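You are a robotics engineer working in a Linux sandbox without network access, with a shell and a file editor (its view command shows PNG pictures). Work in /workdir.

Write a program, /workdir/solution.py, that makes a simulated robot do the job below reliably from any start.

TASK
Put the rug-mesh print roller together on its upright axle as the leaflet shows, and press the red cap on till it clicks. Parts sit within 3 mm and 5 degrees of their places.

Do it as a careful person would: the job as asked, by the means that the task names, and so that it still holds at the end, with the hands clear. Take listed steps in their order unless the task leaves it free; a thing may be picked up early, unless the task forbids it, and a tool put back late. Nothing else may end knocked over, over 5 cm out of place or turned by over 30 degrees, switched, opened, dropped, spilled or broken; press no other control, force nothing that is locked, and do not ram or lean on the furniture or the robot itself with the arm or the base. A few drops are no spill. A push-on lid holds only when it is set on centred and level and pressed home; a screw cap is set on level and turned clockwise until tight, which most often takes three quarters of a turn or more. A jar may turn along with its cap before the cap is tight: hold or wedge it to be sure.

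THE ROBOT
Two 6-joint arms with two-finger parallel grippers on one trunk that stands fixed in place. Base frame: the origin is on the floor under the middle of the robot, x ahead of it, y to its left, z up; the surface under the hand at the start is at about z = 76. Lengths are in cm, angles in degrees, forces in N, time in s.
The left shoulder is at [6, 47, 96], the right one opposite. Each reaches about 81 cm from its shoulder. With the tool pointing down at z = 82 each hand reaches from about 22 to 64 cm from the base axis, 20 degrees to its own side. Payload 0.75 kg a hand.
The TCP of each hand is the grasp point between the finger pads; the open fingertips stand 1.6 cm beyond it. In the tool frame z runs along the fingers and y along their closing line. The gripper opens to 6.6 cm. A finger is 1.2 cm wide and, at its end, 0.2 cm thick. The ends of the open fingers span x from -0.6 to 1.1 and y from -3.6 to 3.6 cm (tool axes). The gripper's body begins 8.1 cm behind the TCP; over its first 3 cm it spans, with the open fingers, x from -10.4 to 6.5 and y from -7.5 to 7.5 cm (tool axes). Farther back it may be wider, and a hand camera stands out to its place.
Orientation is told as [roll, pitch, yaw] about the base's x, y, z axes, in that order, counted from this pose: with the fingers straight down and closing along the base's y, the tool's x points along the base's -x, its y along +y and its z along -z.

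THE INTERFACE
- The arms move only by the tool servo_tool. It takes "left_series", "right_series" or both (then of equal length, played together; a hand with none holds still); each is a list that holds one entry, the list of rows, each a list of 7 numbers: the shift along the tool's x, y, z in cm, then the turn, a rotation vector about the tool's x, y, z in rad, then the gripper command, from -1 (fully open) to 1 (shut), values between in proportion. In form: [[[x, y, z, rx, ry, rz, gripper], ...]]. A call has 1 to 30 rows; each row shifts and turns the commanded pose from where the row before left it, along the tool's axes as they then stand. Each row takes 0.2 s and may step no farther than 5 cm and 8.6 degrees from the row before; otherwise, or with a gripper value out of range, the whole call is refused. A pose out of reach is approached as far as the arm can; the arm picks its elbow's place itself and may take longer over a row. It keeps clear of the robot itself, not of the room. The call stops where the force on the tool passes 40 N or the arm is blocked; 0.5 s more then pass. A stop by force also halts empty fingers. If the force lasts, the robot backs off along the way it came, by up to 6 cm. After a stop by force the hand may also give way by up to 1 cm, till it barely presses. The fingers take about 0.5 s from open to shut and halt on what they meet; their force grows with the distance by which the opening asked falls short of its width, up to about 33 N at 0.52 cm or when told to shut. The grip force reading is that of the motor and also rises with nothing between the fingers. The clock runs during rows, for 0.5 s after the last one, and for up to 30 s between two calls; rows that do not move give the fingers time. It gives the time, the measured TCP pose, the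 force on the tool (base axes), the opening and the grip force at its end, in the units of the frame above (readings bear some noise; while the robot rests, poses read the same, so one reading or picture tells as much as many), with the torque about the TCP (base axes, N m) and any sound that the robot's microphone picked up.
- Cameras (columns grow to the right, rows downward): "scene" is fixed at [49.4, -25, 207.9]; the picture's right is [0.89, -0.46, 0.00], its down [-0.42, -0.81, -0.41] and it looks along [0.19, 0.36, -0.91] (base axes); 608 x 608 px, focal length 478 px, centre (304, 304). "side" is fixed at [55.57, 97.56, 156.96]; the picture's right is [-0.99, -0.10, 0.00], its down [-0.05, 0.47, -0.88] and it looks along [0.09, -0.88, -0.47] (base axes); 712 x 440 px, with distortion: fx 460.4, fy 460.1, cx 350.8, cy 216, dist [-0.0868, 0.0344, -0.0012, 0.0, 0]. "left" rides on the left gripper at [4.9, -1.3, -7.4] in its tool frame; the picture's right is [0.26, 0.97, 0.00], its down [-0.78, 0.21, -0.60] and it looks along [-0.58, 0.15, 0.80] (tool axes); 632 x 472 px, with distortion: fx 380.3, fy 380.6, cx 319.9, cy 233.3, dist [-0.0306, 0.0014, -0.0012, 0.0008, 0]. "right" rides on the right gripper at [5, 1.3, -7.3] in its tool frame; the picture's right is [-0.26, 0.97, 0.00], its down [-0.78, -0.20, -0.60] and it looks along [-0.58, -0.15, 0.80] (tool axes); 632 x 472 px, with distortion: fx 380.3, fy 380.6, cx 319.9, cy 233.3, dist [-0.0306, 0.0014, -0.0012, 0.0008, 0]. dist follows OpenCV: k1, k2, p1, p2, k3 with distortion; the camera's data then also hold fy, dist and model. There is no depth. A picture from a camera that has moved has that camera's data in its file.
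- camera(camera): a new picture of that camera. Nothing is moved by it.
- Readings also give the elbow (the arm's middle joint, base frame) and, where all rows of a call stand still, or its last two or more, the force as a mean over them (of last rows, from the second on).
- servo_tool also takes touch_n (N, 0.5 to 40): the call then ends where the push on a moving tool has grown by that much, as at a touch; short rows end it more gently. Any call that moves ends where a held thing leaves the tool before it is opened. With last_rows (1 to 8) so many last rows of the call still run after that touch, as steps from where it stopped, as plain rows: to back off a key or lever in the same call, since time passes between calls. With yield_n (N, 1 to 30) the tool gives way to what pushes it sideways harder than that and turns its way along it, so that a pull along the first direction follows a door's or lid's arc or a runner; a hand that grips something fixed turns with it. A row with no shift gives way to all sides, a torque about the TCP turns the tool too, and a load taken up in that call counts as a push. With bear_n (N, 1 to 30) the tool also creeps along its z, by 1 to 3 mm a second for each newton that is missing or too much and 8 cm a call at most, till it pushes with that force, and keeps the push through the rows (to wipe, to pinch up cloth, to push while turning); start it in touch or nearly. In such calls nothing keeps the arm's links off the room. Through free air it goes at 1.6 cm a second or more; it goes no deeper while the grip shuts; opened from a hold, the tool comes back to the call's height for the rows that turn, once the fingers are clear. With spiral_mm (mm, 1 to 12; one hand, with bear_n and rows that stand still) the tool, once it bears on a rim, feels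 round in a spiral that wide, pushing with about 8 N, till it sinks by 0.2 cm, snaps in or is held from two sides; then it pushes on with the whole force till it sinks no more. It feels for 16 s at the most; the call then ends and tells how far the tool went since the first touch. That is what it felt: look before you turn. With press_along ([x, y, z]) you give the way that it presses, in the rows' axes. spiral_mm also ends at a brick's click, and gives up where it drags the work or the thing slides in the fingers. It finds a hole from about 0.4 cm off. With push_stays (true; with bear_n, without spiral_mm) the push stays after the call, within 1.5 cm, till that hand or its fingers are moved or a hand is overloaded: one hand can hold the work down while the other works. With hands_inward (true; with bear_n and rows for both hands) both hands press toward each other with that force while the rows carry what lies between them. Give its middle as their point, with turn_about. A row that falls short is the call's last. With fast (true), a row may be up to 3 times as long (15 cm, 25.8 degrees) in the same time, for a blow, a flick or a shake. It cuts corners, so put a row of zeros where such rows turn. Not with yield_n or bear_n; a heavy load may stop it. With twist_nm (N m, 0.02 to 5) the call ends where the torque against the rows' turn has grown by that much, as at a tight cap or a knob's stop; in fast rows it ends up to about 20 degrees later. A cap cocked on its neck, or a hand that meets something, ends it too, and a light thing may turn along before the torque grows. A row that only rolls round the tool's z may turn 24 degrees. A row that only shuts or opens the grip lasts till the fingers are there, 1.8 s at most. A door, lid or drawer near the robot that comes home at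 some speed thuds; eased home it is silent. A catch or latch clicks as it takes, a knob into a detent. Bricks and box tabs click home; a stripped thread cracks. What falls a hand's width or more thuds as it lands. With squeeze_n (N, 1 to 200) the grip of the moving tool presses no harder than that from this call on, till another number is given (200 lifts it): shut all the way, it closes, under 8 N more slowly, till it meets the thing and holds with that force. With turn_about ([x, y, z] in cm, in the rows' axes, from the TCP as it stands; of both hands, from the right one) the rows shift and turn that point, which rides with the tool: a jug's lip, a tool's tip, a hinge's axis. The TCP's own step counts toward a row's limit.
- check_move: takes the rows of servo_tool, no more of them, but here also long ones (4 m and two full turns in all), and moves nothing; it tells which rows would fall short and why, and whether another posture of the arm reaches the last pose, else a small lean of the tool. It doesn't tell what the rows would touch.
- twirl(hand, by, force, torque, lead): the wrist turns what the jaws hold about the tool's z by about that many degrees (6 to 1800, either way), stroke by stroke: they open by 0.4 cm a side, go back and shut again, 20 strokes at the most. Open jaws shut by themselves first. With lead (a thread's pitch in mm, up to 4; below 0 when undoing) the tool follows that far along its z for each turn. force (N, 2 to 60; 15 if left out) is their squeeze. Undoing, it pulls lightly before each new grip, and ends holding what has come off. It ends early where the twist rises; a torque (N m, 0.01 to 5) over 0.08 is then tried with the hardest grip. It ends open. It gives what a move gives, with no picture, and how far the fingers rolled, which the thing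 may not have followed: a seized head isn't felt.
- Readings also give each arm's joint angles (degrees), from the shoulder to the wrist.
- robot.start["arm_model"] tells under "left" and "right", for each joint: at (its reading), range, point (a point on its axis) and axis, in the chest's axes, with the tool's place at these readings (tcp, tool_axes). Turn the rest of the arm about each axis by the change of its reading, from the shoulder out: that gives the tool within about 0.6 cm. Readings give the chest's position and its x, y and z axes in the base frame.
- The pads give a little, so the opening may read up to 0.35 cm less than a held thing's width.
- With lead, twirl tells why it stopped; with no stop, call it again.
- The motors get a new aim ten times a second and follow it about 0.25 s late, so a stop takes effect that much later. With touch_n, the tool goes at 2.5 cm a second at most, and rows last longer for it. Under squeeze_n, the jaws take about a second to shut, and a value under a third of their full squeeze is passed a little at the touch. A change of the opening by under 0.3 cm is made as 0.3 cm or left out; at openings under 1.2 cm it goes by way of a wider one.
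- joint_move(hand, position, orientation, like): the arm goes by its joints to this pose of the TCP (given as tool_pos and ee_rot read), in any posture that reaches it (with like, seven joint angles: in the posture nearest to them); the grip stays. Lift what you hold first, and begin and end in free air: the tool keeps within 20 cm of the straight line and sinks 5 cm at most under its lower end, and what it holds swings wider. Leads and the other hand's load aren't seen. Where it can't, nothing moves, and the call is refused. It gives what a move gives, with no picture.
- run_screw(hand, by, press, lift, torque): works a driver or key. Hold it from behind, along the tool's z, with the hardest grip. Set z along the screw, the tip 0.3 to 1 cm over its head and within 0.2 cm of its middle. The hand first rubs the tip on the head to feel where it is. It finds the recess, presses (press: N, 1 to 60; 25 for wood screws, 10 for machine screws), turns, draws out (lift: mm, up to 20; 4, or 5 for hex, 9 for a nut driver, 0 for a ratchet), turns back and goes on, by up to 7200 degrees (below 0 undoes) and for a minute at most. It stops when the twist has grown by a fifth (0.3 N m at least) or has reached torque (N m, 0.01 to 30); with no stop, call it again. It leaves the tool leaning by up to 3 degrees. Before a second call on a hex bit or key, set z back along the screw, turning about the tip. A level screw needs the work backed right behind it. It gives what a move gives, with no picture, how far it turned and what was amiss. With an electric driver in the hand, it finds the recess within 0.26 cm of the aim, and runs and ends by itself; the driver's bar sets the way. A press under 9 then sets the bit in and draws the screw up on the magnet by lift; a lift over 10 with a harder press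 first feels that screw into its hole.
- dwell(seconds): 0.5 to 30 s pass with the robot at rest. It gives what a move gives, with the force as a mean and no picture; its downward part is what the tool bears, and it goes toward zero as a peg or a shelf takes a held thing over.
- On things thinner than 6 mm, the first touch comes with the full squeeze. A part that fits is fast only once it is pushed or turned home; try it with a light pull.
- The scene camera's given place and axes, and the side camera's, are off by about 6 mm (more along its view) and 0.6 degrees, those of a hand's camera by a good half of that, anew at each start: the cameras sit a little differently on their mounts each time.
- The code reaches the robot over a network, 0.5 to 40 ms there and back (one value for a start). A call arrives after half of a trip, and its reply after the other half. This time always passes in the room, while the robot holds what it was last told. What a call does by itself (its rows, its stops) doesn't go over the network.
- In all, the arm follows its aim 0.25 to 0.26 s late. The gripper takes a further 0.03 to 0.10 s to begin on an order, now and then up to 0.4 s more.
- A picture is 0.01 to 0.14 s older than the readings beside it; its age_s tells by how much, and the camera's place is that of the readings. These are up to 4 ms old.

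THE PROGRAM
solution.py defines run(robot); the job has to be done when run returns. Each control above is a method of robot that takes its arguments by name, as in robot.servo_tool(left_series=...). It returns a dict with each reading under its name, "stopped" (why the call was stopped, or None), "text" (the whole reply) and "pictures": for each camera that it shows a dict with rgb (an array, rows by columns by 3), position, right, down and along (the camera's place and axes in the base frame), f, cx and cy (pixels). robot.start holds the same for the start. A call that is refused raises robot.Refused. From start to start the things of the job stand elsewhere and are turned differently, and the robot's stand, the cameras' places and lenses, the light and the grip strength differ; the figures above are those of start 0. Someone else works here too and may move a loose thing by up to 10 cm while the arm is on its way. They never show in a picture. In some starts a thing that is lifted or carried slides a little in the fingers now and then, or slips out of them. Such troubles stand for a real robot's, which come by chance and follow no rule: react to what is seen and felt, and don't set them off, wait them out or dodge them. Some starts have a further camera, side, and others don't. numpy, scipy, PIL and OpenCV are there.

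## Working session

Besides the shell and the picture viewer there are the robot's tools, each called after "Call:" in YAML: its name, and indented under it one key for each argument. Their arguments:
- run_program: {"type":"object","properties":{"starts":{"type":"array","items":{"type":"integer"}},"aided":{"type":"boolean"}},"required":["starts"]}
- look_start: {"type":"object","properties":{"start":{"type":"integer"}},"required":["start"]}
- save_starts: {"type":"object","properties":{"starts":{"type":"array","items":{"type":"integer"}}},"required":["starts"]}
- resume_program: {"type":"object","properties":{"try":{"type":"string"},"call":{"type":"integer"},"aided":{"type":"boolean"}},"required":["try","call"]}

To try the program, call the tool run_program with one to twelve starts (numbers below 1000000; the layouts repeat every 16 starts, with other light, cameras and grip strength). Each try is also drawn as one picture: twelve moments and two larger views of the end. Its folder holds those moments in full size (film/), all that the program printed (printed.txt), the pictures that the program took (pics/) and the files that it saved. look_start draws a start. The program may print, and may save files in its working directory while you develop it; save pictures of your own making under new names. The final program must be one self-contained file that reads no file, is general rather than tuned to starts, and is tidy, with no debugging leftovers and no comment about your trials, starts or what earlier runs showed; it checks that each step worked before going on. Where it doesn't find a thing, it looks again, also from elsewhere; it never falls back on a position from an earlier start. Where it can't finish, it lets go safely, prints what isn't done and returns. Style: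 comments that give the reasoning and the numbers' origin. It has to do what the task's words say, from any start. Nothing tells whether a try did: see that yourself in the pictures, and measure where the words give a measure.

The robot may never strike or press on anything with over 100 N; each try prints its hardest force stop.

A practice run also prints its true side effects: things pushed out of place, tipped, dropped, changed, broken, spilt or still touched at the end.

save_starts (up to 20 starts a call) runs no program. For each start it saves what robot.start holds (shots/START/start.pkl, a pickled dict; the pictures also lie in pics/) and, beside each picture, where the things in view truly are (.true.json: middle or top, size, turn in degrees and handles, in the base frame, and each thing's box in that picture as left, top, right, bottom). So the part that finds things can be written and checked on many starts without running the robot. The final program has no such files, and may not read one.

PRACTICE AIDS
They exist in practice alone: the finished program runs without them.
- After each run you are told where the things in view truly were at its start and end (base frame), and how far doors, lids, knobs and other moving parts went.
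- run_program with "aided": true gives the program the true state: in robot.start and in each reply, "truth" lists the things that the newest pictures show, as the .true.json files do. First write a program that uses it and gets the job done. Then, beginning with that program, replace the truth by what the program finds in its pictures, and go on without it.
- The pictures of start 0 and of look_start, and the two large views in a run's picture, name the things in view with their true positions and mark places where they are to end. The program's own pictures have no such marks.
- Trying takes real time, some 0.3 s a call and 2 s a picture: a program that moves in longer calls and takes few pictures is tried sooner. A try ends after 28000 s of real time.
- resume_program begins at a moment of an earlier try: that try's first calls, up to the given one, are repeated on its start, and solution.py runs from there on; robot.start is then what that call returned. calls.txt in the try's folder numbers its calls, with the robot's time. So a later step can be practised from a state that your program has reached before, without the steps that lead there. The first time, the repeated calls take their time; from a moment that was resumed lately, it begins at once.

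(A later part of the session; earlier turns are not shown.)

Call:
run_program:
  starts: [208,224,210,213,217,215,221,222,223,220,209,212]

```text
start 208: the program ran to its end; ended at 505 s after 451 calls; force stops 0; side effects: none; picture: runs/014_start208/film.png
truly, at the start (base frame, cm): roller end disc middle [49.7, 19.9, 77.3], turned -86.0 degrees; wooden roller core middle [38.9, 2.5, 79.9], turned 146.0 degrees; mesh roller sleeve middle [35.7, 14.5, 79.9], turned 132.0 degrees; roller end disc middle [49.4, 1.6, 77.3], turned -95.0 degrees; red axle cap middle [46.1, -18.0, 77.6], turned 160.0 degrees; roller frame middle [44.0, 0.2, 82.0], turned -90.0 degrees; roller project board middle [41.5, 5.0, 79.5], turned -90.0 degrees; rug grip mesh middle [61.9, 32.6, 76.1], its own corners [[59.6, 35.9, 76.1], [58.5, 30.5, 76.1], [64.6, 29.2, 76.1], [65.7, 34.7, 76.1]], 100% lying open
truly, at the end (base frame, cm): roller end disc middle [43.8, 8.4, 85.9], turned -95.0 degrees; wooden roller core middle [44.0, 8.4, 82.5], turned 158.0 degrees; mesh roller sleeve middle [44.0, 8.4, 82.5], turned 135.0 degrees; roller end disc middle [44.0, 8.4, 79.1], turned -91.0 degrees; red axle cap middle [43.8, 8.4, 87.1], turned -88.0 degrees; brayer middle [59.5, -38.1, 77.1], turned 86.0 degrees; sponge middle [59.5, 44.0, 77.4]; brayer roller middle [60.0, -31.5, 77.5], turned to 0.3 degrees (shut 0.0, open 360.0); roller frame middle [44.0, 0.1, 82.0], turned -89.0 degrees; rug grip mesh middle [61.9, 32.6, 76.1], its own corners [[59.6, 35.9, 76.1], [58.5, 30.5, 76.1], [64.6, 29.2, 76.1], [65.7, 34.7, 76.1]], 100% lying open
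truly, parts that move: brayer roller turns from 0 (shut) to 360 (open) degrees: 0.3 at the start, 0.3 to 0.3 on the way, 0.3 at the end; white paint flip lid turns from 0 (shut) to 160 (open) degrees: -0 at the start, -0 to -0 on the way, -0 at the end; teal paint flip lid turns from 0 (shut) to 160 (open) degrees: -0 at the start, -0 to -0 on the way, -0 at the end; sepia ink pad lid turns from 0 (shut) to 170 (open) degrees: -0 at the start, -0 to -0 on the way, -0 at the end
The roller is together and its cap has clicked.
451 calls 451 pics 78 real 1016.24 cpu 61.00

start 224: the program ran to its end; ended at 479 s after 416 calls; force stops 0; side effects: none; picture: runs/014_start224/film.png
truly, at the start (base frame, cm): roller end disc middle [49.7, 19.9, 77.3], turned -86.0 degrees; wooden roller core middle [38.9, 2.5, 79.9], turned 146.0 degrees; mesh roller sleeve middle [35.7, 14.5, 79.9], turned 132.0 degrees; roller end disc middle [49.4, 1.6, 77.3], turned -95.0 degrees; red axle cap middle [46.1, -18.0, 77.6], turned 160.0 degrees; roller frame middle [44.0, 0.2, 82.0], turned -90.0 degrees; roller project board middle [41.5, 5.0, 79.5], turned -90.0 degrees
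truly, at the end (base frame, cm): roller end disc middle [43.7, 8.4, 85.9], turned -95.0 degrees; wooden roller core middle [43.8, 8.4, 82.5], turned 158.0 degrees; mesh roller sleeve middle [43.9, 8.4, 82.5], turned 134.0 degrees; roller end disc middle [43.9, 8.5, 79.1], turned -99.0 degrees; red axle cap middle [43.7, 8.4, 87.1], turned -88.0 degrees; brayer middle [59.5, -38.1, 77.1], turned 86.0 degrees; sponge middle [59.5, 44.0, 77.4]; brayer roller middle [60.0, -31.5, 77.5], turned to 0.3 degrees (shut 0.0, open 360.0)
truly, parts that move: brayer roller turns from 0 (shut) to 360 (open) degrees: 0.3 at the start, 0.3 to 0.3 on the way, 0.3 at the end; white paint flip lid turns from 0 (shut) to 160 (open) degrees: -0 at the start, -0 to -0 on the way, -0 at the end; teal paint flip lid turns from 0 (shut) to 160 (open) degrees: -0 at the start, -0 to -0 on the way, -0 at the end; sepia ink pad lid turns from 0 (shut) to 170 (open) degrees: -0 at the start, -0 to -0 on the way, -0 at the end
The roller is together and its cap has clicked.
416 calls 416 pics 73 real 928.54 cpu 56.00

start 210: the program ran to its end; ended at 479 s after 429 calls; force stops 0; side effects: none; picture: runs/014_start210/film.png
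truly, at the start (base frame, cm): roller end disc middle [48.9, -5.8, 77.3], turned -84.0 degrees; wooden roller core middle [35.2, -13.0, 79.9], turned 128.0 degrees; mesh roller sleeve middle [48.4, 21.3, 79.4], turned 22.0 degrees; roller end disc middle [34.8, -5.8, 77.3], turned 87.0 degrees; red axle cap middle [32.6, 13.2, 77.6], turned 65.0 degrees; roller frame middle [44.0, -9.8, 82.0], turned -90.0 degrees; roller project board middle [41.5, -5.0, 79.5], turned -90.0 degrees; rug grip mesh middle [61.9, 22.6, 76.1], its own corners [[59.6, 25.9, 76.1], [58.5, 20.5, 76.1], [64.6, 19.2, 76.1], [65.7, 24.7, 76.1]], 100% lying open; sponge middle [59.5, 34.0, 77.4]
truly, at the end (base frame, cm): roller end disc middle [44.1, -1.5, 79.1], turned -140.0 degrees; wooden roller core middle [44.1, -1.5, 82.5], turned 127.0 degrees; mesh roller sleeve middle [44.0, -1.5, 82.5], turned -55.0 degrees; roller end disc middle [44.0, -1.5, 85.9], turned 95.0 degrees; red axle cap middle [44.1, -1.5, 87.1], turned 42.0 degrees; roller frame middle [44.0, -9.8, 82.0], turned -90.0 degrees; sponge middle [59.5, 34.0, 77.4]; brayer roller middle [60.0, -41.5, 77.5], turned to 0.3 degrees (shut 0.0, open 360.0); brayer middle [59.5, -48.1, 77.1], turned 86.0 degrees
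truly, parts that move: brayer roller turns from 0 (shut) to 360 (open) degrees: 0.3 at the start, 0.3 to 0.3 on the way, 0.3 at the end; teal paint flip lid turns from 0 (shut) to 160 (open) degrees: -0 at the start, -0 to -0 on the way, -0 at the end; white paint flip lid turns from 0 (shut) to 160 (open) degrees: -0 at the start, -0 to -0 on the way, -0 at the end
The roller is together and its cap has clicked.
429 calls 429 pics 75 real 971.16 cpu 54.02

start 213: the program ran to its end; ended at 519 s after 446 calls; force stops 0; side effects: none; picture: runs/014_start213/film.png
truly, at the start (base frame, cm): roller end disc middle [52.5, 18.0, 76.4], turned 83.0 degrees; wooden roller core middle [45.5, 13.8, 79.9], turned -151.0 degrees; mesh roller sleeve middle [35.9, 13.2, 79.9], turned 108.0 degrees; roller end disc middle [50.8, 3.3, 77.2], turned -139.0 degrees; red axle cap middle [34.2, -10.9, 77.6], turned -43.0 degrees; roller frame middle [44.0, 0.2, 82.0], turned -90.0 degrees; roller project board middle [41.5, 5.0, 79.5], turned -90.0 degrees; brayer roller middle [60.0, -31.5, 77.5], turned to 0.3 degrees (shut 0.0, open 360.0)
truly, at the end (base frame, cm): roller end disc middle [43.8, 8.5, 85.9], turned 69.0 degrees; wooden roller core middle [43.9, 8.4, 82.5], turned -149.0 degrees; mesh roller sleeve middle [43.8, 8.5, 82.5], turned 108.0 degrees; roller end disc middle [44.0, 8.5, 79.1], turned 140.0 degrees; red axle cap middle [43.8, 8.5, 87.1], turned -1.0 degrees; brayer middle [59.5, -38.1, 77.1], turned 86.0 degrees; sponge middle [59.5, 44.0, 77.4]; brayer roller middle [60.0, -31.5, 77.5], turned to 0.3 degrees (shut 0.0, open 360.0); roller frame middle [43.9, 0.2, 82.0], turned -90.0 degrees
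truly, parts that move: brayer roller turns from 0 (shut) to 360 (open) degrees: 0.3 at the start, 0.3 to 0.3 on the way, 0.3 at the end; white paint flip lid turns from 0 (shut) to 160 (open) degrees: -0 at the start, -0 to -0 on the way, -0 at the end; teal paint flip lid turns from 0 (shut) to 160 (open) degrees: -0 at the start, -0 to -0 on the way, -0 at the end
Trying again: the left arm: stopped in row 2 (left hand): the held thing left the tool; the commanded pose is now the measured one
The roller is together and its cap has clicked.
446 calls 446 pics 89 real 992.99 cpu 63.48

start 217: the program ran to its end; ended at 495 s after 445 calls; force stops 0; side effects: none; picture: runs/014_start217/film.png
truly, at the start (base frame, cm): roller end disc middle [50.1, 19.6, 77.3], turned 21.0 degrees; wooden roller core middle [35.6, 9.0, 79.9], turned 82.0 degrees; mesh roller sleeve middle [40.3, 17.9, 79.9], turned -179.0 degrees; roller end disc middle [49.1, -6.3, 77.3], turned -68.0 degrees; red axle cap middle [42.3, -20.9, 76.7], turned 126.0 degrees; roller frame middle [44.0, 0.2, 82.0], turned -90.0 degrees; roller project board middle [41.5, 5.0, 79.5], turned -90.0 degrees; rug grip mesh middle [61.9, 32.6, 76.1], its own corners [[59.6, 35.9, 76.1], [58.5, 30.5, 76.1], [64.6, 29.2, 76.1], [65.7, 34.7, 76.1]], 100% lying open; brayer roller middle [60.0, -31.5, 77.5], turned to 0.3 degrees (shut 0.0, open 360.0); sponge middle [59.5, 44.0, 77.4]
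truly, at the end (base frame, cm): roller end disc middle [43.9, 8.5, 85.9], turned 7.0 degrees; wooden roller core middle [43.9, 8.6, 82.5], turned 92.0 degrees; mesh roller sleeve middle [44.0, 8.6, 82.5], turned 174.0 degrees; roller end disc middle [43.9, 8.6, 79.1], turned -105.0 degrees; red axle cap middle [43.9, 8.6, 87.1], turned -94.0 degrees; brayer middle [59.5, -38.1, 77.1], turned 86.0 degrees; sponge middle [59.5, 44.0, 77.4]; brayer roller middle [60.0, -31.5, 77.5], turned to 0.3 degrees (shut 0.0, open 360.0)
truly, parts that move: brayer roller turns from 0 (shut) to 360 (open) degrees: 0.3 at the start, 0.3 to 0.3 on the way, 0.3 at the end; teal paint flip lid turns from 0 (shut) to 160 (open) degrees: -0 at the start, -0 to -0 on the way, -0 at the end; sepia ink pad lid turns from 0 (shut) to 170 (open) degrees: -0 at the start, -0 to -0 on the way, -0 at the end
The roller is together and its cap has clicked.
445 calls 445 pics 81 real 1025.98 cpu 58.76

start 215: the program ran to its end; ended at 530 s after 451 calls; force stops 0; side effects: none; picture: runs/014_start215/film.png
truly, at the start (base frame, cm): roller end disc middle [31.9, 3.1, 77.1], turned -54.0 degrees; wooden roller core middle [33.9, -6.3, 79.9], turned 104.0 degrees; mesh roller sleeve middle [55.6, -10.1, 78.0], turned 91.0 degrees; roller end disc middle [35.9, 9.2, 77.3], turned 94.0 degrees; red axle cap middle [42.4, -17.1, 77.6], turned -83.0 degrees; roller frame middle [44.0, -4.8, 82.0], turned -90.0 degrees; roller project board middle [41.5, 0.0, 79.5], turned -90.0 degrees; brayer roller middle [60.0, -36.5, 77.5], turned to 0.3 degrees (shut 0.0, open 360.0); brayer middle [59.5, -43.1, 77.1], turned 86.0 degrees
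truly, at the end (base frame, cm): roller end disc middle [43.9, 3.5, 85.9], turned 40.0 degrees; wooden roller core middle [44.0, 3.5, 82.5], turned 121.0 degrees; mesh roller sleeve middle [44.0, 3.4, 82.5], turned -49.0 degrees; roller end disc middle [44.0, 3.5, 79.1], turned 119.0 degrees; red axle cap middle [43.9, 3.5, 87.1], turned -85.0 degrees; roller frame middle [44.0, -4.8, 82.0], turned -90.0 degrees; sponge middle [59.5, 39.0, 77.4]; brayer roller middle [60.0, -36.5, 77.5], turned to 0.3 degrees (shut 0.0, open 360.0); brayer middle [59.5, -43.1, 77.1], turned 86.0 degrees
truly, parts that move: brayer roller turns from 0 (shut) to 360 (open) degrees: 0.3 at the start, 0.3 to 0.3 on the way, 0.3 at the end; teal paint flip lid turns from 0 (shut) to 160 (open) degrees: -0 at the start, -0 to -0 on the way, -0 at the end; white paint flip lid turns from 0 (shut) to 160 (open) degrees: -0 at the start, -0 to -0 on the way, -0 at the end
The roller is together and its cap has clicked.
451 calls 451 pics 78 real 1058.50 cpu 68.69

start 221: the program ran to its end; ended at 497 s after 426 calls; force stops 0; side effects: none; picture: runs/014_start221/film.png
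truly, at the start (base frame, cm): roller end disc middle [38.4, -20.3, 77.3], turned 86.0 degrees; wooden roller core middle [51.7, 9.2, 77.7], turned 85.0 degrees; mesh roller sleeve middle [43.6, -7.4, 79.9], turned 179.0 degrees; roller end disc middle [29.8, 0.2, 77.3], turned 177.0 degrees; red axle cap middle [43.9, 3.9, 77.6], turned -68.0 degrees; roller frame middle [39.0, -4.8, 82.0], turned -90.0 degrees; roller project board middle [36.5, 0.0, 79.5], turned -90.0 degrees; brayer roller middle [55.0, -36.5, 77.5], turned to 0.3 degrees (shut 0.0, open 360.0); brayer middle [54.5, -43.1, 77.1], turned 86.0 degrees; gear stamp middle [66.5, -35.5, 77.3], turned -86.0 degrees; clock stamp middle [66.0, -43.0, 77.3], turned -97.0 degrees
truly, at the end (base frame, cm): roller end disc middle [39.0, 3.6, 79.1], turned 101.0 degrees; wooden roller core middle [39.0, 3.6, 82.5], turned -144.0 degrees; mesh roller sleeve middle [39.0, 3.6, 82.5], turned -142.0 degrees; roller end disc middle [39.0, 3.6, 85.9], turned -169.0 degrees; red axle cap middle [39.0, 3.6, 87.1], turned 8.0 degrees; sponge middle [54.5, 39.0, 77.4]; brayer roller middle [55.0, -36.5, 77.5], turned to 0.3 degrees (shut 0.0, open 360.0); brayer middle [54.5, -43.1, 77.1], turned 86.0 degrees; roller frame middle [39.0, -4.7, 82.0], turned -90.0 degrees; rug grip mesh middle [56.9, 27.6, 76.1], its own corners [[54.6, 30.9, 76.1], [53.5, 25.4, 76.1], [59.6, 24.2, 76.1], [60.7, 29.7, 76.1]], 100% lying open
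truly, parts that move: brayer roller turns from 0 (shut) to 360 (open) degrees: 0.3 at the start, 0.3 to 0.3 on the way, 0.3 at the end; sepia ink pad lid turns from 0 (shut) to 170 (open) degrees: -0 at the start, -0 to -0 on the way, -0 at the end; white paint flip lid turns from 0 (shut) to 160 (open) degrees: -0 at the start, -0 to -0 on the way, -0 at the end; teal paint flip lid turns from 0 (shut) to 160 (open) degrees: -0 at the start, -0 to -0 on the way, -0 at the end
The roller is together and its cap has clicked.
426 calls 426 pics 74 real 962.40 cpu 62.10

start 222: the program ran to its end; ended at 1237 s after 864 calls; force stops 0; side effects: rl core on the floor; picture: runs/014_start222/film.png
truly, at the start (base frame, cm): roller end disc middle [30.8, 15.2, 76.9], turned -36.0 degrees; wooden roller core middle [39.8, -13.3, 79.9], turned -177.0 degrees; mesh roller sleeve middle [48.7, 17.7, 79.9], turned 121.0 degrees; roller end disc middle [38.2, -2.2, 77.3], turned 161.0 degrees; red axle cap middle [31.0, -9.6, 76.8], turned 94.0 degrees; roller frame middle [44.0, -9.8, 82.0], turned -90.0 degrees; roller project board middle [41.5, -5.0, 79.5], turned -90.0 degrees; rug grip mesh middle [61.9, 22.6, 76.1], its own corners [[59.6, 25.9, 76.1], [58.5, 20.4, 76.1], [64.6, 19.2, 76.1], [65.7, 24.7, 76.1]], 100% lying open; sponge middle [59.5, 34.0, 77.4]
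truly, at the end (base frame, cm): roller end disc middle [44.0, -1.5, 79.1], turned 76.0 degrees; wooden roller core middle [49.8, -46.0, 1.7], turned -141.0 degrees; mesh roller sleeve middle [48.7, 17.7, 79.9], turned 121.0 degrees; roller end disc middle [38.2, -2.2, 77.3], turned 161.0 degrees; red axle cap middle [31.4, -10.1, 76.8], turned 78.0 degrees; roller frame middle [44.0, -9.9, 82.0], turned -90.0 degrees; brayer roller middle [60.0, -41.5, 77.5], turned to 0.3 degrees (shut 0.0, open 360.0); sponge middle [59.5, 34.0, 77.4]; brayer middle [59.5, -48.1, 77.1], turned 86.0 degrees; roller project board middle [41.5, -5.0, 79.5], turned -90.0 degrees
truly, parts that move: brayer roller turns from 0 (shut) to 360 (open) degrees: 0.3 at the start, 0.3 to 0.3 on the way, 0.3 at the end; teal paint flip lid turns from 0 (shut) to 160 (open) degrees: -0 at the start, -0 to -0 on the way, -0 at the end; white paint flip lid turns from 0 (shut) to 160 (open) degrees: -0 at the start, -0 to -0 on the way, -0 at the end
Trying again: the core is not where it was
Trying again: the right arm: stopped in row 5 (right hand): the held thing left the tool; the commanded pose is now the measured one
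Trying again: the right arm: stopped in row 6 (right hand): the held thing left the tool; the commanded pose is now the measured one
Trying again: the core is not where it was
Trying again: the core is not where it was
Trying again: the core is not where it was
Trying again: the core is not where it was
Trying again: the core is not where it was
Trying again: the core is not where it was
Trying again: the core is not where it was
Not on the axle: core, sleeve, disc, cap
864 calls 864 pics 246 real 1830.22 cpu 248.27

start 223: the program ran to its end; ended at 634 s after 528 calls; force stops 0; side effects: none; picture: runs/014_start223/film.png
truly, at the start (base frame, cm): roller end disc middle [46.6, -9.8, 77.0], turned -131.0 degrees; wooden roller core middle [51.8, 13.2, 77.7], turned -84.0 degrees; mesh roller sleeve middle [28.8, 8.7, 79.9], turned 34.0 degrees; roller end disc middle [33.8, 0.8, 77.3], turned 44.0 degrees; red axle cap middle [34.9, 6.0, 77.6], turned -137.0 degrees; roller frame middle [39.0, -4.8, 82.0], turned -90.0 degrees; roller project board middle [36.5, 0.0, 79.5], turned -90.0 degrees; rug grip mesh middle [56.9, 27.6, 76.1], its own corners [[54.6, 30.9, 76.1], [53.5, 25.4, 76.1], [59.6, 24.2, 76.1], [60.7, 29.7, 76.1]], 100% lying open
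truly, at the end (base frame, cm): roller end disc middle [39.3, 3.6, 85.9], turned -91.0 degrees; wooden roller core middle [39.2, 3.5, 82.5], turned 42.0 degrees; mesh roller sleeve middle [39.2, 3.5, 82.5], turned 42.0 degrees; roller end disc middle [39.1, 3.6, 79.1], turned 39.0 degrees; red axle cap middle [39.3, 3.6, 87.1], turned -128.0 degrees; brayer roller middle [55.0, -36.5, 77.5], turned to 0.3 degrees (shut 0.0, open 360.0); sponge middle [54.5, 39.0, 77.4]; brayer middle [54.5, -43.1, 77.1], turned 86.0 degrees; roller frame middle [39.0, -4.7, 82.0], turned -91.0 degrees; rug grip mesh middle [56.9, 27.6, 76.1], its own corners [[54.6, 30.9, 76.1], [53.6, 25.4, 76.1], [59.7, 24.3, 76.1], [60.7, 29.8, 76.1]], 100% lying open
truly, parts that move: brayer roller turns from 0 (shut) to 360 (open) degrees: 0.3 at the start, 0.3 to 0.3 on the way, 0.3 at the end; white paint flip lid turns from 0 (shut) to 160 (open) degrees: -0 at the start, -0 to -0 on the way, -0 at the end; teal paint flip lid turns from 0 (shut) to 160 (open) degrees: -0 at the start, -0 to -0 on the way, -0 at the end
Trying again: the fingers did not close on the disc
Trying again: the left arm did not get where it was sent
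Trying again: the left arm did not get where it was sent
Trying again: the left arm did not get where it was sent
The roller is together and its cap has clicked.
528 calls 528 pics 97 real 1172.38 cpu 84.04

start 220: the program ran to its end; ended at 519 s after 464 calls; force stops 0; side effects: none; picture: runs/014_start220/film.png
truly, at the start (base frame, cm): roller end disc middle [35.6, 17.0, 76.9], turned -24.0 degrees; wooden roller core middle [54.3, 14.5, 79.9], turned -94.0 degrees; mesh roller sleeve middle [38.7, 7.5, 79.9], turned 74.0 degrees; roller end disc middle [38.5, -15.4, 76.9], turned -60.0 degrees; red axle cap middle [35.9, 1.0, 76.7], turned 77.0 degrees; roller frame middle [49.0, 5.2, 82.0], turned -90.0 degrees; roller project board middle [46.5, 10.0, 79.5], turned -90.0 degrees; brayer roller middle [65.0, -26.5, 77.5], turned to 0.3 degrees (shut 0.0, open 360.0)
truly, at the end (base frame, cm): roller end disc middle [48.9, 13.7, 79.1], turned 94.0 degrees; wooden roller core middle [48.9, 13.6, 82.5], turned -119.0 degrees; mesh roller sleeve middle [49.0, 13.6, 82.5], turned 83.0 degrees; roller end disc middle [48.8, 13.6, 85.9], turned 66.0 degrees; red axle cap middle [48.9, 13.6, 87.1], turned 69.0 degrees; roller project board middle [46.5, 10.0, 79.5], turned -90.0 degrees
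truly, parts that move: brayer roller turns from 0 (shut) to 360 (open) degrees: 0.3 at the start, 0.3 to 0.3 on the way, 0.3 at the end; white paint flip lid turns from 0 (shut) to 160 (open) degrees: -0 at the start, -0 to -0 on the way, -0 at the end; teal paint flip lid turns from 0 (shut) to 160 (open) degrees: -0 at the start, -0 to -0 on the way, -0 at the end
The roller is together and its cap has clicked.
464 calls 464 pics 81 real 978.93 cpu 59.93

start 209: the program ran to its end; ended at 467 s after 416 calls; force stops 0; side effects: none; picture: runs/014_start209/film.png
truly, at the start (base frame, cm): roller end disc middle [45.4, 12.7, 77.3], turned 100.0 degrees; wooden roller core middle [32.7, -3.4, 79.9], turned -169.0 degrees; mesh roller sleeve middle [30.2, 16.2, 79.4], turned -106.0 degrees; roller end disc middle [39.6, -18.6, 77.3], turned 90.0 degrees; red axle cap middle [47.2, -12.9, 77.6], turned 2.0 degrees; roller frame middle [44.0, 0.2, 82.0], turned -90.0 degrees; roller project board middle [41.5, 5.0, 79.5], turned -90.0 degrees; rug grip mesh middle [61.9, 32.6, 76.1], its own corners [[59.6, 35.9, 76.1], [58.5, 30.4, 76.1], [64.6, 29.2, 76.1], [65.7, 34.7, 76.1]], 100% lying open; brayer roller middle [60.0, -31.5, 77.5], turned to 0.3 degrees (shut 0.0, open 360.0); sponge middle [59.5, 44.0, 77.4]; brayer middle [59.5, -38.1, 77.1], turned 86.0 degrees
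truly, at the end (base frame, cm): roller end disc middle [44.0, 8.5, 85.9], turned 122.0 degrees; wooden roller core middle [44.0, 8.5, 82.5], turned -154.0 degrees; mesh roller sleeve middle [44.1, 8.5, 82.5], turned -18.0 degrees; roller end disc middle [44.0, 8.5, 79.1], turned 58.0 degrees; red axle cap middle [44.0, 8.5, 87.1], turned -13.0 degrees; brayer middle [59.5, -38.1, 77.1], turned 86.0 degrees; sponge middle [59.5, 44.0, 77.4]; brayer roller middle [60.0, -31.5, 77.5], turned to 0.3 degrees (shut 0.0, open 360.0)
truly, parts that move: brayer roller turns from 0 (shut) to 360 (open) degrees: 0.3 at the start, 0.3 to 0.3 on the way, 0.3 at the end; teal paint flip lid turns from 0 (shut) to 160 (open) degrees: -0 at the start, -0 to -0 on the way, -0 at the end; sepia ink pad lid turns from 0 (shut) to 170 (open) degrees: -0 at the start, -0 to -0 on the way, -0 at the end
The roller is together and its cap has clicked.
416 calls 416 pics 74 real 894.68 cpu 54.36

start 212: the program ran to its end; ended at 753 s after 641 calls; force stops 0; side effects: none; picture: runs/014_start212/film.png
truly, at the start (base frame, cm): roller end disc middle [50.4, 6.9, 77.3], turned -134.0 degrees; wooden roller core middle [52.2, -8.6, 79.0], turned -139.0 degrees; mesh roller sleeve middle [52.3, 20.0, 79.0], turned -56.0 degrees; roller end disc middle [30.8, 4.0, 76.9], turned 95.0 degrees; red axle cap middle [33.6, -4.1, 77.6], turned 90.0 degrees; roller frame middle [44.0, -9.8, 82.0], turned -90.0 degrees; roller project board middle [41.5, -5.0, 79.5], turned -90.0 degrees; rug grip mesh middle [61.9, 22.6, 76.1], its own corners [[59.6, 25.9, 76.1], [58.5, 20.5, 76.1], [64.6, 19.2, 76.1], [65.7, 24.7, 76.1]], 100% lying open; sponge middle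 [59.5, 34.0, 77.4]
truly, at the end (base frame, cm): roller end disc middle [43.9, -1.6, 85.9], turned -141.0 degrees; wooden roller core middle [44.0, -1.6, 82.5], turned 24.0 degrees; mesh roller sleeve middle [44.1, -1.6, 82.5], turned -79.0 degrees; roller end disc middle [44.0, -1.5, 79.1], turned 16.0 degrees; red axle cap middle [43.9, -1.6, 87.1], turned 75.0 degrees; roller frame middle [43.9, -9.9, 82.0], turned -90.0 degrees; sponge middle [59.5, 34.0, 77.4]; brayer roller middle [60.0, -41.5, 77.5], turned to 0.3 degrees (shut 0.0, open 360.0); brayer middle [59.5, -48.1, 77.1], turned 86.0 degrees
truly, parts that move: brayer roller turns from 0 (shut) to 360 (open) degrees: 0.3 at the start, 0.3 to 0.3 on the way, 0.3 at the end; white paint flip lid turns from 0 (shut) to 160 (open) degrees: -0 at the start, -0 to -0 on the way, -0 at the end; teal paint flip lid turns from 0 (shut) to 160 (open) degrees: -0 at the start, -0 to -0 on the way, -0 at the end; sepia ink pad lid turns from 0 (shut) to 170 (open) degrees: -0 at the start, -0 to -0 on the way, -0 at the end
Trying again: the right arm: stopped in row 4 (right hand): the held thing left the tool; the commanded pose is now the measured one
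Trying again: the right arm: stopped in row 4 (right hand): the held thing left the tool; the commanded pose is now the measured one
The roller is together and its cap has clicked.
641 calls 641 pics 123 real 1458.86 cpu 107.54
```

```bash
cd /workdir; ls; ls runs | tail -30; wc -l src/*; cat runs/014_start222/printed.txt | tail -40
```

```text
dev
pics
runs
shots
solution.py
src
start0
tmp
010_start7
011_start14
012_start12
012_start13
012_start14
012_start2
012_start3
012_start7
013_start100
013_start101
013_start102
013_start104
013_start105
013_start106
013_start107
013_start111
013_start96
013_start97
014_start208
014_start209
014_start210
014_start212
014_start213
014_start215
014_start217
014_start220
014_start221
014_start222
014_start223
014_start224
   93 src/a_head.py
  120 src/b_geom.py
  133 src/c_view.py
  140 src/d_models.py
  123 src/e_arm.py
  152 src/f_parts.py
   74 src/g_room.py
  259 src/h_hand.py
  231 src/i_plan.py
  444 src/j_job.py
 1769 total
Trying again: the core is not where it was
Trying again: the right arm: stopped in row 5 (right hand): the held thing left the tool; the commanded pose is now the measured one
Trying again: the right arm: stopped in row 6 (right hand): the held thing left the tool; the commanded pose is now the measured one
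Trying again: the core is not where it was
Trying again: the core is not where it was
Trying again: the core is not where it was
Trying again: the core is not where it was
Trying again: the core is not where it was
Trying again: the core is not where it was
Trying again: the core is not where it was
Not on the axle: core, sleeve, disc, cap
864 calls 864 pics 246 real 1830.22 cpu 248.27
```

```bash
cd /workdir; cat src/j_job*
```

```text
# ---------------------------------------------------------------- the job

# Where a part may lie: the board and the free table round it, every half centimetre.
SPOTS = lattice(np.arange(-17, 24, 0.5), np.arange(-36, 36, 0.5), [0])
# Views of the board for calibration: x, y (towards the arm's side), turn, lean and distance.
OVERVIEWS = [(0, 16, 41, -5, 33), (0, 12, 0, -15, 29), (0, 10, -49, 5, 34), (0, 6, -6, 5, 38), (-2, 0, 49, 20, 33)]
# Further places to look at, those that the fixture hides first.
NOOKS = [(9, -6), (9, 6), (-6, -6), (-6, 8), (10, -20), (10, 20), (-9, -22), (-9, 22), (18, 0), (2, -31), (2, 31)]
# A part that is there shows 0.65 to 0.9 of its outline; other things' edges make up 0.45 of one at most.
SURE = 0.48
# Aims for a part that does not slip on at once, in units of its play.
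RETRIES = np.vstack([np.zeros((3, 3)), ring(4), 1.8 * ring(6)])


class Job:
    def __init__(self, robot):
        self.robot = robot
        self.hands = [Hand(robot, name) for name in ("left", "right")]
        self.loose, self.stack = [], []
        self.redone = 0
        self.last_hand = None
        for hand in self.hands:
            # Till the board is seen, the arms move high above the middle of their reach.
            hand.board = pose(np.eye(3), [42, 0, TABLE_HEIGHT])

    def parts(self, but=None):
        return [part for part in self.loose + self.stack if part is not but]

    def stack_top(self):
        return max([COLLAR_TOP] + [part.centre[2] + part.shape.half for part in self.stack])

    def use(self, hand):
        for other in self.hands:
            if other is not hand:
                other.park(self.parts())

    # ------------------------------------------------------------ looking

    def overviews(self, hand, shift):
        self.use(hand)
        side = np.sign(hand.root(hand.errors)[1, 3])
        return [view for x, y, turn, lean, distance in OVERVIEWS
                for view in hand.look(np.array([x, y * side, BOARD[2]]), distance,
                                      hand.side * turn + shift, lean, self.parts(), 4)]

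    def board_views(self):
        """Views in the base frame: the scene camera's, and should that not do, the hands'."""
        self.use(None)
        yield scene_view(self.robot.camera(camera="scene")["pictures"]["scene"])
        for hand in self.hands:
            for view in self.overviews(hand, 0):
                view.camera = hand.board @ view.camera
                yield view

    def locate_board(self):
        for view in self.board_views():
            board, support = find_board(view)
            say('board', board[:3, 3], support)  #DBG
            if support > 0.5:
                for hand in self.hands:
                    hand.board = board
                return
        raise Trouble("the board was not found")

    def calibrate(self, hand, shift):
        """Calibrate an arm on the board, at last with views from where it will work; returns the views."""
        views = self.overviews(hand, shift)
        found = hand.calibrate(views)
        say('cal', hand.name, found.support)  #DBG
        if found.support[0] < 0.6 or (found.support[1:] > 0.6).sum() < 3:
            hand.errors[:] = 0
            raise Trouble("the %s camera did not make out the board" % hand.name)
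        views += [view for turn, lean, distance in [(-25, 15, 21), (25, 15, 21), (0, 22, 17)]
                  for view in hand.look(AXLE + 8 * UP, distance, turn, lean, self.parts())]
        found = hand.polish(views, [8, 5, 3, 2])
        say('cal', hand.name, found.support, 'tip', *find_tip(views[-3:], AXLE_TOP - self.stack_top()))  #DBG
        return views

    def missing(self):
        """The kinds of the parts that are still needed and whose places are not known."""
        kinds = [kind for kind, _ in STEPS[len(self.stack):]]
        for part in self.loose:
            kinds.remove(part.kind)
        return kinds

    def candidates(self, kind, views, but=None):
        """Parts of a kind in these views that are not known yet. The one that is due may be on the axle."""
        due, height = STEPS[len(self.stack)]
        found = search(kind, views, SPOTS, np.arange(height, AXLE_TOP + 1, 0.4) if kind == due else [])
        return [part for part in found if part.merit > SURE and not self.clashes(part, but)]

    def clashes(self, part, but=None):
        return any(norm(part.centre - other.centre) < 1.6 and (other.kind == part.kind or not on_axle(part))
                   for other in self.parts(but))

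    def take_stock(self, views):
        found = [part for kind in set(self.missing()) for part in self.candidates(kind, views)]
        for part in sorted(found, key=lambda part: -part.merit):
            if part.kind in self.missing() and not self.clashes(part):
                self.loose.append(part)
        say('stock', *[(p.kind, p.centre, p.axis, p.merit) for p in self.loose])  #DBG

    def survey(self, attempt):
        """Find everything anew; a later attempt looks from other sides."""
        self.locate_board()
        views = [view for hand in self.hands for view in self.calibrate(hand, (0, 12, -12)[attempt % 3])]
        self.loose = []
        self.take_stock(views)
        for x, y in NOOKS:
            if self.missing():
                point = np.array([x, y, BOARD[2] + 1])
                hand = self.nearest_hand(point)
                self.use(hand)
                self.take_stock([view for turn in (-35, 35) for view in hand.look(point, 26, turn, 0, self.parts())])

    def nearest_hand(self, point):
        return min(self.hands, key=lambda hand: norm(point - hand.root(hand.errors)[:3, 3]))

    def inspect(self, hand, part):
        """Measure a part from two sides, close by; False if it has turned up somewhere else."""
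        self.use(hand)
        lean = 20 if on_axle(part) else 8
        views = [view for turn in (-30, 30) for view in hand.look(part.centre, 19, turn, lean, self.parts())]
        if not views:
            raise Trouble("the %s hand cannot see the %s" % (hand.name, part.kind))
        # The rims under a part on the axle can mimic a tilt, so the known one is kept unless another fits better.
        kept = coloured(refine(part, views, 0.4, 0.5 * DEG), views)
        free = coloured(refine(part, views, reaches=(20, 14, 10, 6, 4, 3, 2)), views)
        found = [kept, free] + self.candidates(part.kind, views, part)
        bonus = 0.08 if on_axle(part) else -0.01
        seen = max(found, key=lambda seen: seen.merit + bonus * (seen is kept) - 0.02 * norm(seen.centre - part.centre))
        say('inspect', hand.name, part.kind, seen.centre, seen.axis, [f.merit for f in found])  #DBG
        if seen.merit < SURE:
            raise Trouble("the %s is not where it was" % part.kind)
        near = norm(seen.centre - part.centre) < 2
        part.frame = seen.frame
        return near

    def check_hold(self, hand, insist=True):
        """Measure how the part sits in the fingers; returns the view, with the part left out.

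        Away from the board a dark part may not show against the robot's stand, hence insist.
        """
        view, part = hand.picture(), hand.held
        near = copy(view)
        near.camera = hand.mount()
        # The pads fix the part along their closing line; it can only slide on them and turn about that line.
        free = [0.5, 0.03, 0.5], np.array([1, 15]) * DEG
        kept = refine(part, [near], [0.12, 0.02, 0.03], 0.3 * DEG)
        found = [refine(part, [near], *free, (16, 10, 6, 4, 3, 2))]
        if max(kept.merit, found[0].merit) < 0.55:
            # Among so many poses a wrong one may fit by chance, so a far slide has to be plain to see.
            far = [refine(guess, [near], *free) for guess in slid_poses(part, near)]
            found += [seen for seen in far if seen.merit > max(0.5, kept.merit + 0.12, found[0].merit + 0.12)]
        # The cap is too small for its distance to show well, so only a clear slide counts.
        bonus = 0.15 if part.kind == "cap" else -0.02
        seen = max(found + [kept], key=lambda seen: seen.merit + bonus * (seen is kept))
        say('hold', part.kind, seen.centre, 'moved', seen.centre - part.centre, lean_of(seen) / DEG, seen.axis[1] / DEG, kept.merit, [f.merit for f in found], hand.gap)  #DBG
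        if hand.gap < 0.4 or (insist and seen.merit < 0.3):
            raise Trouble("the %s is not in the hand as it should be" % part.kind)
        if seen.merit >= 0.3:
            part.frame = seen.frame
        view.cover(part_balls(part.shape, part.frame)[0], 6, hand.mount())
        return view

    # ------------------------------------------------------------ handling

    def pick(self, grasp, part):
        hand, tips = grasp.hand, TIP * UP
        hand.set_fingers(grasp.opening)
        hand.travel(shifted(grasp.tool, RISES[-1] * grasp.way_out), self.parts())
        above = shifted(grasp.tool, (2.5 + part.shape.half) * grasp.way_out)
        hand.slide(above)
        hand.home_in(placed(above, tips), tips, 0.2, 2)
        # A last look from the grip's own posture, which also shows if the part was moved meanwhile.
        seen = refine(part, [hand.picture()], 0.15, 1 * DEG)
        say('pregrasp', seen.centre - part.centre, seen.merit)  #DBG
        if seen.merit < 0.35:
            raise Trouble("the %s is not where it was" % part.kind)
        goal = placed(grasp.tool, tips) + seen.centre - part.centre
        part.frame = seen.frame
        if not hand.glide(goal + 0.6 * grasp.way_out, tips, 1.2):
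            raise Trouble("something is in the way of the fingers")
        hand.glide(goal, tips, 0.35)
        hand.home_in(goal, tips, 0.1, 2)
        say('at grip', goal - placed(hand.tool, tips), turn_between(grasp.tool, hand.tool) / DEG)  #DBG
        hand.set_fingers(0, 8, squeeze_n=part.shape.squeeze)
        say('gap', hand.gap, hand.readings[hand.name + '_grip_force'])  #DBG
        if not -0.45 < hand.gap - grasp.width < 0.25:
            raise Trouble("the fingers did not close on the %s" % part.kind)
        # The pads centre the part and set it square to themselves.
        hold = inv(hand.tool) @ part.frame
        axis = hold[:3, 2] * ([1, 0, 1] if abs(hold[1, 2]) < 0.7 else [0, 1, 0])
        axis *= -1 if axis[2] > 0 and part.kind != "cap" else 1
        hand.held = Part(part.kind, pose(along(axis), hold[:3, 3] * [1, 0, 1]))
        self.loose.remove(part)
        if on_axle(part):
            hand.glide(placed(hand.tool, tips) + (AXLE_TOP + 1 + part.shape.half - part.centre[2]) * UP, tips, 0.8)
        else:
            hand.glide(placed(hand.tool, tips) + 1.6 * grasp.way_out, tips, 0.9)
            hand.slide(shifted(grasp.tool, RISES[-1] * grasp.way_out))
        self.check_hold(hand, insist=False)

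    def let_go(self, hand):
        """Open the fingers by half a centimetre each and draw them clear of everything."""
        frame = hand.tool @ hand.held.frame
        hand.set_fingers(hand.gap + 1.1)
        self.loose.append(Part(hand.held.kind, frame))
        hand.held = None
        hand.retreat(AXLE_TOP + 1.8 if on_axle(self.loose[-1]) else 8.5, self.parts())
        return self.loose[-1]

    def set_down(self, hand):
        """Put the held part on the board, where it can be taken again with a better grip."""
        part = hand.held
        for _ in range(3):
            place, before = choose_place(hand, part, self.parts(), self.hands), part.frame
            goal = placed(place.tool, part.centre) + place.drop * UP
            say('set down', goal, turned(place.tool, part.axis), place.cost)  #DBG
            hand.travel(shifted(place.tool, 3.5 * UP), self.parts())
            self.check_hold(hand, insist=False)
            # A part that has slid on the way would come down aslant.
            if norm(part.axis - before[:3, 2]) < 3 * DEG and norm(part.centre - before[:3, 3]) < 0.3:
                break
        if hand.glide(goal + 0.6 * UP, part.centre, 0.9):
            hand.glide(goal - 0.05 * UP, part.centre, 0.25, False)
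        self.let_go(hand)

    def find_mouth(self, hand, view):
        """Where the held part's foot has to go: to the axle's tip, or for the sleeve to the top of the core.

        The held part hides that place, so the hand looks past it from both sides. view tells what it hides.
        """
        sleeve, foot, above, views = hand.held.kind == "sleeve", hand.held.foot, hand.tool, []
        target = AXLE + (self.stack_top() * UP + 1.9 * ring(12) if sleeve else AXLE_TOP * UP + 0.8 * ring(12))
        left = unit(above[:3, 1] * [1, 1, 0])
        for side in (-1, 1):
            # Ahead, aside and up in cm, and a downward tilt of the camera in degrees.
            moves = lattice(np.arange(-2, 3.1), side * np.arange(1.5, 5.1, 0.7), [0, 1.5], [0, 10, 20, 35])
            places = placed(above, foot) + moves[:, :3] @ [np.cross(left, UP), left, UP]
            tools = pinned(above @ pose(spin(1, moves[:, 3] * DEG), np.zeros(3)), foot, places)
            shown = view.sees(view.pixels(target, tools @ hand.mount())).mean(1)
            cramped = clearance(hand.balls(), tools, self.parts()) < 0.8
            cost = norm(moves * [0.02, 0.02, 0.02, 0.008]) + 0.005 * hand.strain(tools) + 2 * cramped - shown
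            hand.slide(tools[cost.argmin()])
            say('sight', moves[cost.argmin()], shown[cost.argmin()])  #DBG
            views.append(self.check_hold(hand))
        if sleeve:
            core = refine(self.stack[-1], views, [0.3, 0.3, 0.04], 1 * DEG)
            mouth, merit = core.centre + core.shape.half * core.axis, core.merit
        else:
            mouth, merit = find_tip(views, AXLE_TOP - self.stack_top())
        say('mouth', mouth, merit)  #DBG
        if merit < 0.35:
            raise Trouble("the %s is not where it was" % ("core" if sleeve else "axle"))
        return mouth

    def poise(self, hand, goal):
        """Bring the held part's foot down to goal, and begin anew if it ends too far aside."""
        part = hand.held
        for _ in range(3):
            hand.glide(goal + 0.65 * UP, part.foot, 0.7)
            self.check_hold(hand)
            hand.glide(goal, part.foot, 0.15)
            say('poised', placed(hand.tool, part.foot) - goal)  #DBG
            if norm((placed(hand.tool, part.foot) - goal)[:2]) < 0.5 * part.shape.play:
                break

    def hook_sleeve(self, hand, upright, mouth):
        """Start the sleeve on the core, which it fits within a millimetre, closer than the arm can aim.

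        Tilted, its low side is hooked over the core's edge and drawn against it, which centres the two.
        """
        part = hand.held
        tilts = upright @ pose(spin(1, np.array([14, -14]) * DEG), np.zeros(3))
        tilted = tilts[(hand.strain(pinned(tilts, part.foot, mouth)) + [0, 2]).argmin()]
        low = unit(turned(tilted, part.axis) * [1, 1, 0])
        hand.slide(pinned(tilted, part.foot, mouth * [1, 1, 0] + (AXLE_TOP + HOVER) * UP))
        self.poise(hand, mouth + 0.25 * low + 0.7 * UP)
        for ahead, height in zip([0.25, 0.25, 0.15, 0.05, -0.05, -0.15, -0.15], np.linspace(0.45, -0.75, 7)):
            hand.step(mouth + ahead * low + height * UP, part.foot, False)
        self.check_hold(hand)
        say('hooked', placed(hand.tool, part.foot) - mouth, low, hand.readings[hand.name + '_contact_force'])  #DBG
        if placed(hand.tool, part.foot)[2] < mouth[2] - 0.45:
            hand.slide(pinned(upright, part.foot, mouth - 1.0 * UP), 0.6)
            hand.glide(mouth - 1.7 * UP, part.foot, 0.25, False)

    def start_on(self, hand, plan, aside):
        """Try once to get the held part's foot over the axle's tip, or the sleeve's over the core."""
        part = hand.held
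        above = pinned(plan.tool, part.foot, AXLE + (AXLE_TOP + HOVER) * UP)
        hand.travel(above, self.parts())
        view = self.check_hold(hand)
        say('hover', plan.cost, plan.drop, turned(hand.tool, part.axis)[:2] / DEG, aside)  #DBG
        if norm(turned(plan.tool, part.axis)[:2]) > 2 * DEG:
            return False
        mouth = self.find_mouth(hand, view) + aside
        if part.kind == "sleeve":
            self.hook_sleeve(hand, above, mouth)
        else:
            hand.slide(pinned(above, part.foot, mouth + HOVER * UP))
            self.poise(hand, mouth + 0.25 * UP)
            hand.glide(mouth - 0.8 * UP, part.foot, 0.2, False)
        self.check_hold(hand)
        sunk = mouth - placed(hand.tool, part.foot)
        say('sunk', sunk, hand.readings[hand.name + '_contact_force'])  #DBG
        return sunk[2] > {"cap": 0.25, "sleeve": 1.0}.get(part.kind, 0.45) and norm(sunk[:2]) < 0.7

    def thread(self, hand, height):
        """Lower the held part over the axle to its seat and let go; the cap is pressed home first."""
        part = hand.held
        for either in self.hands:
            either.clicked = False
        for aside in RETRIES * part.shape.play:
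            plan = onto_axle(hand, part, height, self.parts())
            if not plan:
                return self.set_down(hand)
            if self.start_on(hand, plan, aside):
                break
        else:
            raise Trouble("the %s did not go on the axle" % part.kind)
        # The part is led to the axle's proper place, which takes the frame back there if it has been nudged.
        if part.kind == "cap":
            hand.step(AXLE + placed(hand.tool, part.foot)[2] * UP, part.foot, False)
            self.press_home(hand)
        else:
            seat = AXLE + (height + plan.drop + 0.15) * UP
            if seat[2] + 0.8 < placed(hand.tool, part.centre)[2]:
                hand.glide(seat + 0.6 * UP, part.centre, 0.7, False)
            hand.glide(seat, part.centre, 0.25, False)
            hand.home_in(seat, part.centre, 0.1, 2)
            say('lowered', placed(hand.tool, part.centre) - seat, hand.readings[hand.name + '_contact_force'])  #DBG
        released = self.let_go(hand)
        released.frame = pose(np.eye(3), released.centre * [1, 1, 0] + height * UP)

    def press_home(self, hand):
        """Bear down harder and harder, short of the arm's 40 N stop, till the cap clicks."""
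        start = hand.tool
        for force in (5, 10, 15, 20, 24, 28, 31, 34):
            if hand.clicked or hand.readings[hand.name + "_contact_force"][2] > 33:
                break
            hand.press(shifted(start, (hand.tool - start)[2, 3] * UP), force)
            say('press', force, (hand.tool - start)[:3, 3], hand.readings[hand.name + '_contact_force'], hand.readings.get('heard'))  #DBG
        hand.press(hand.tool, 0)

    def tamp(self, hand, cap):
        """Press a cap that sits on the axle unclicked with the shut fingertips, which cannot slide past it."""
        plan = onto_axle(hand, Part("cap", across(cap.shape, 18 * DEG)), AXLE_TOP + 2, self.parts())
        if not plan:
            raise Trouble("the cap is out of reach")
        corner, top = finger_point(0, 0, True, False, 0), cap.centre + cap.shape.half * UP
        hand.travel(shifted(plan.tool, top + 2.5 * UP - placed(plan.tool, corner)), self.parts())
        hand.set_fingers(0, 5)
        hand.glide(top + 0.4 * UP, corner, 0.4)
        hand.glide(top - 0.4 * UP, corner, 0.2, False)
        self.press_home(hand)
        hand.retreat(AXLE_TOP + 4, self.parts())

    def accept(self, part, height):
        """Check a part on the axle against the task's 3 mm and 5 degrees, and the cap for its click."""
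        hand = self.nearest_hand(part.centre) if self.last_hand is None else self.last_hand
        if not self.inspect(hand, part) or not on_axle(part):
            return False
        off = part.centre - AXLE - height * UP
        say('seated?', part.kind, off, part.axis[:2] / DEG)  #DBG
        if part.kind == "cap" and not any(hand.clicked for hand in self.hands):
            self.tamp(hand, part)
            return True
        # The measure is good to half a millimetre, and doing a step over more than twice gains nothing.
        limit = 0.3 if self.redone < 2 and part.kind != "cap" else 0.45
        if abs(off[2]) > limit or norm(part.axis[:2]) > 18 * limit * DEG:
            self.redone += 1
            return False
        self.loose.remove(part)
        self.stack.append(Part(part.kind, pose(np.eye(3), part.centre * [1, 1, 0] + height * UP)))
        self.redone = 0
        return True

    def advance(self):
        """Do the next thing: check a part on the axle, put one on, or move one to get a better grip."""
        kind, height = STEPS[len(self.stack)]
        due = [part for part in self.loose if part.kind == kind]
        if not due:
            raise Trouble("the %s was not found" % kind)
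        if any(self.accept(part, height) for part in due if on_axle(part)):
            return
        part, seat, grasp = choose_part(self.hands, self.loose, self.stack)
        hand = self.last_hand = grasp.hand
        if not self.inspect(hand, part):
            return
        grasp = choose_grasp(self.hands, part, self.parts(part), seat, WORST, [hand])
        if grasp:
            say('grasp', part.kind, hand.name, grasp.cost, grasp.opening, grasp.way_out, grasp.direct)  #DBG
            self.pick(grasp, part)
            if grasp.direct:
                self.thread(hand, height)
            else:
                self.set_down(hand)

    def make_safe(self):
        """Leave both hands empty and in free air. A part that is on the axle stays there."""
        for hand in self.hands:
            if hand.held and hand.gap > 0.4:
                part = Part(hand.held.kind, hand.tool @ hand.held.frame)
                if on_axle(part) and (part.foot[2] < AXLE_TOP - 0.3 or hand.clicked):
                    self.let_go(hand)
                else:
                    hand.retreat(AXLE_TOP + 3 + 2 * part.shape.half, self.parts())
                    hand.resync()
                    self.set_down(hand)
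            hand.held = None
            if hand.opening == 0:
                hand.set_fingers(hand.gap + 1.1)
            hand.retreat(AXLE_TOP + 2, self.parts())
            hand.resync()

    def assemble(self):
        """Work through the steps. After any trouble the hands are freed and everything is found anew."""
        for attempt in range(10):
            try:
                self.make_safe()
                self.survey(attempt)
                for _ in range(24):
                    if len(self.stack) < len(STEPS):
                        self.advance()
                if len(self.stack) == len(STEPS):
                    return
            except Trouble as trouble:
                print("Trying again:", trouble)
                say('TROUBLE', trouble)  #DBG


def run(robot):
    job = Job(robot)
    job.assemble()
    try:
        job.make_safe()
        job.use(None)
    except Trouble as trouble:
        print("The hands are not parked:", trouble)
    left = [kind for kind, _ in STEPS[len(job.stack):]]
    print("Not on the axle: " + ", ".join(left) if left else "The roller is together and its cap has clicked.")
```

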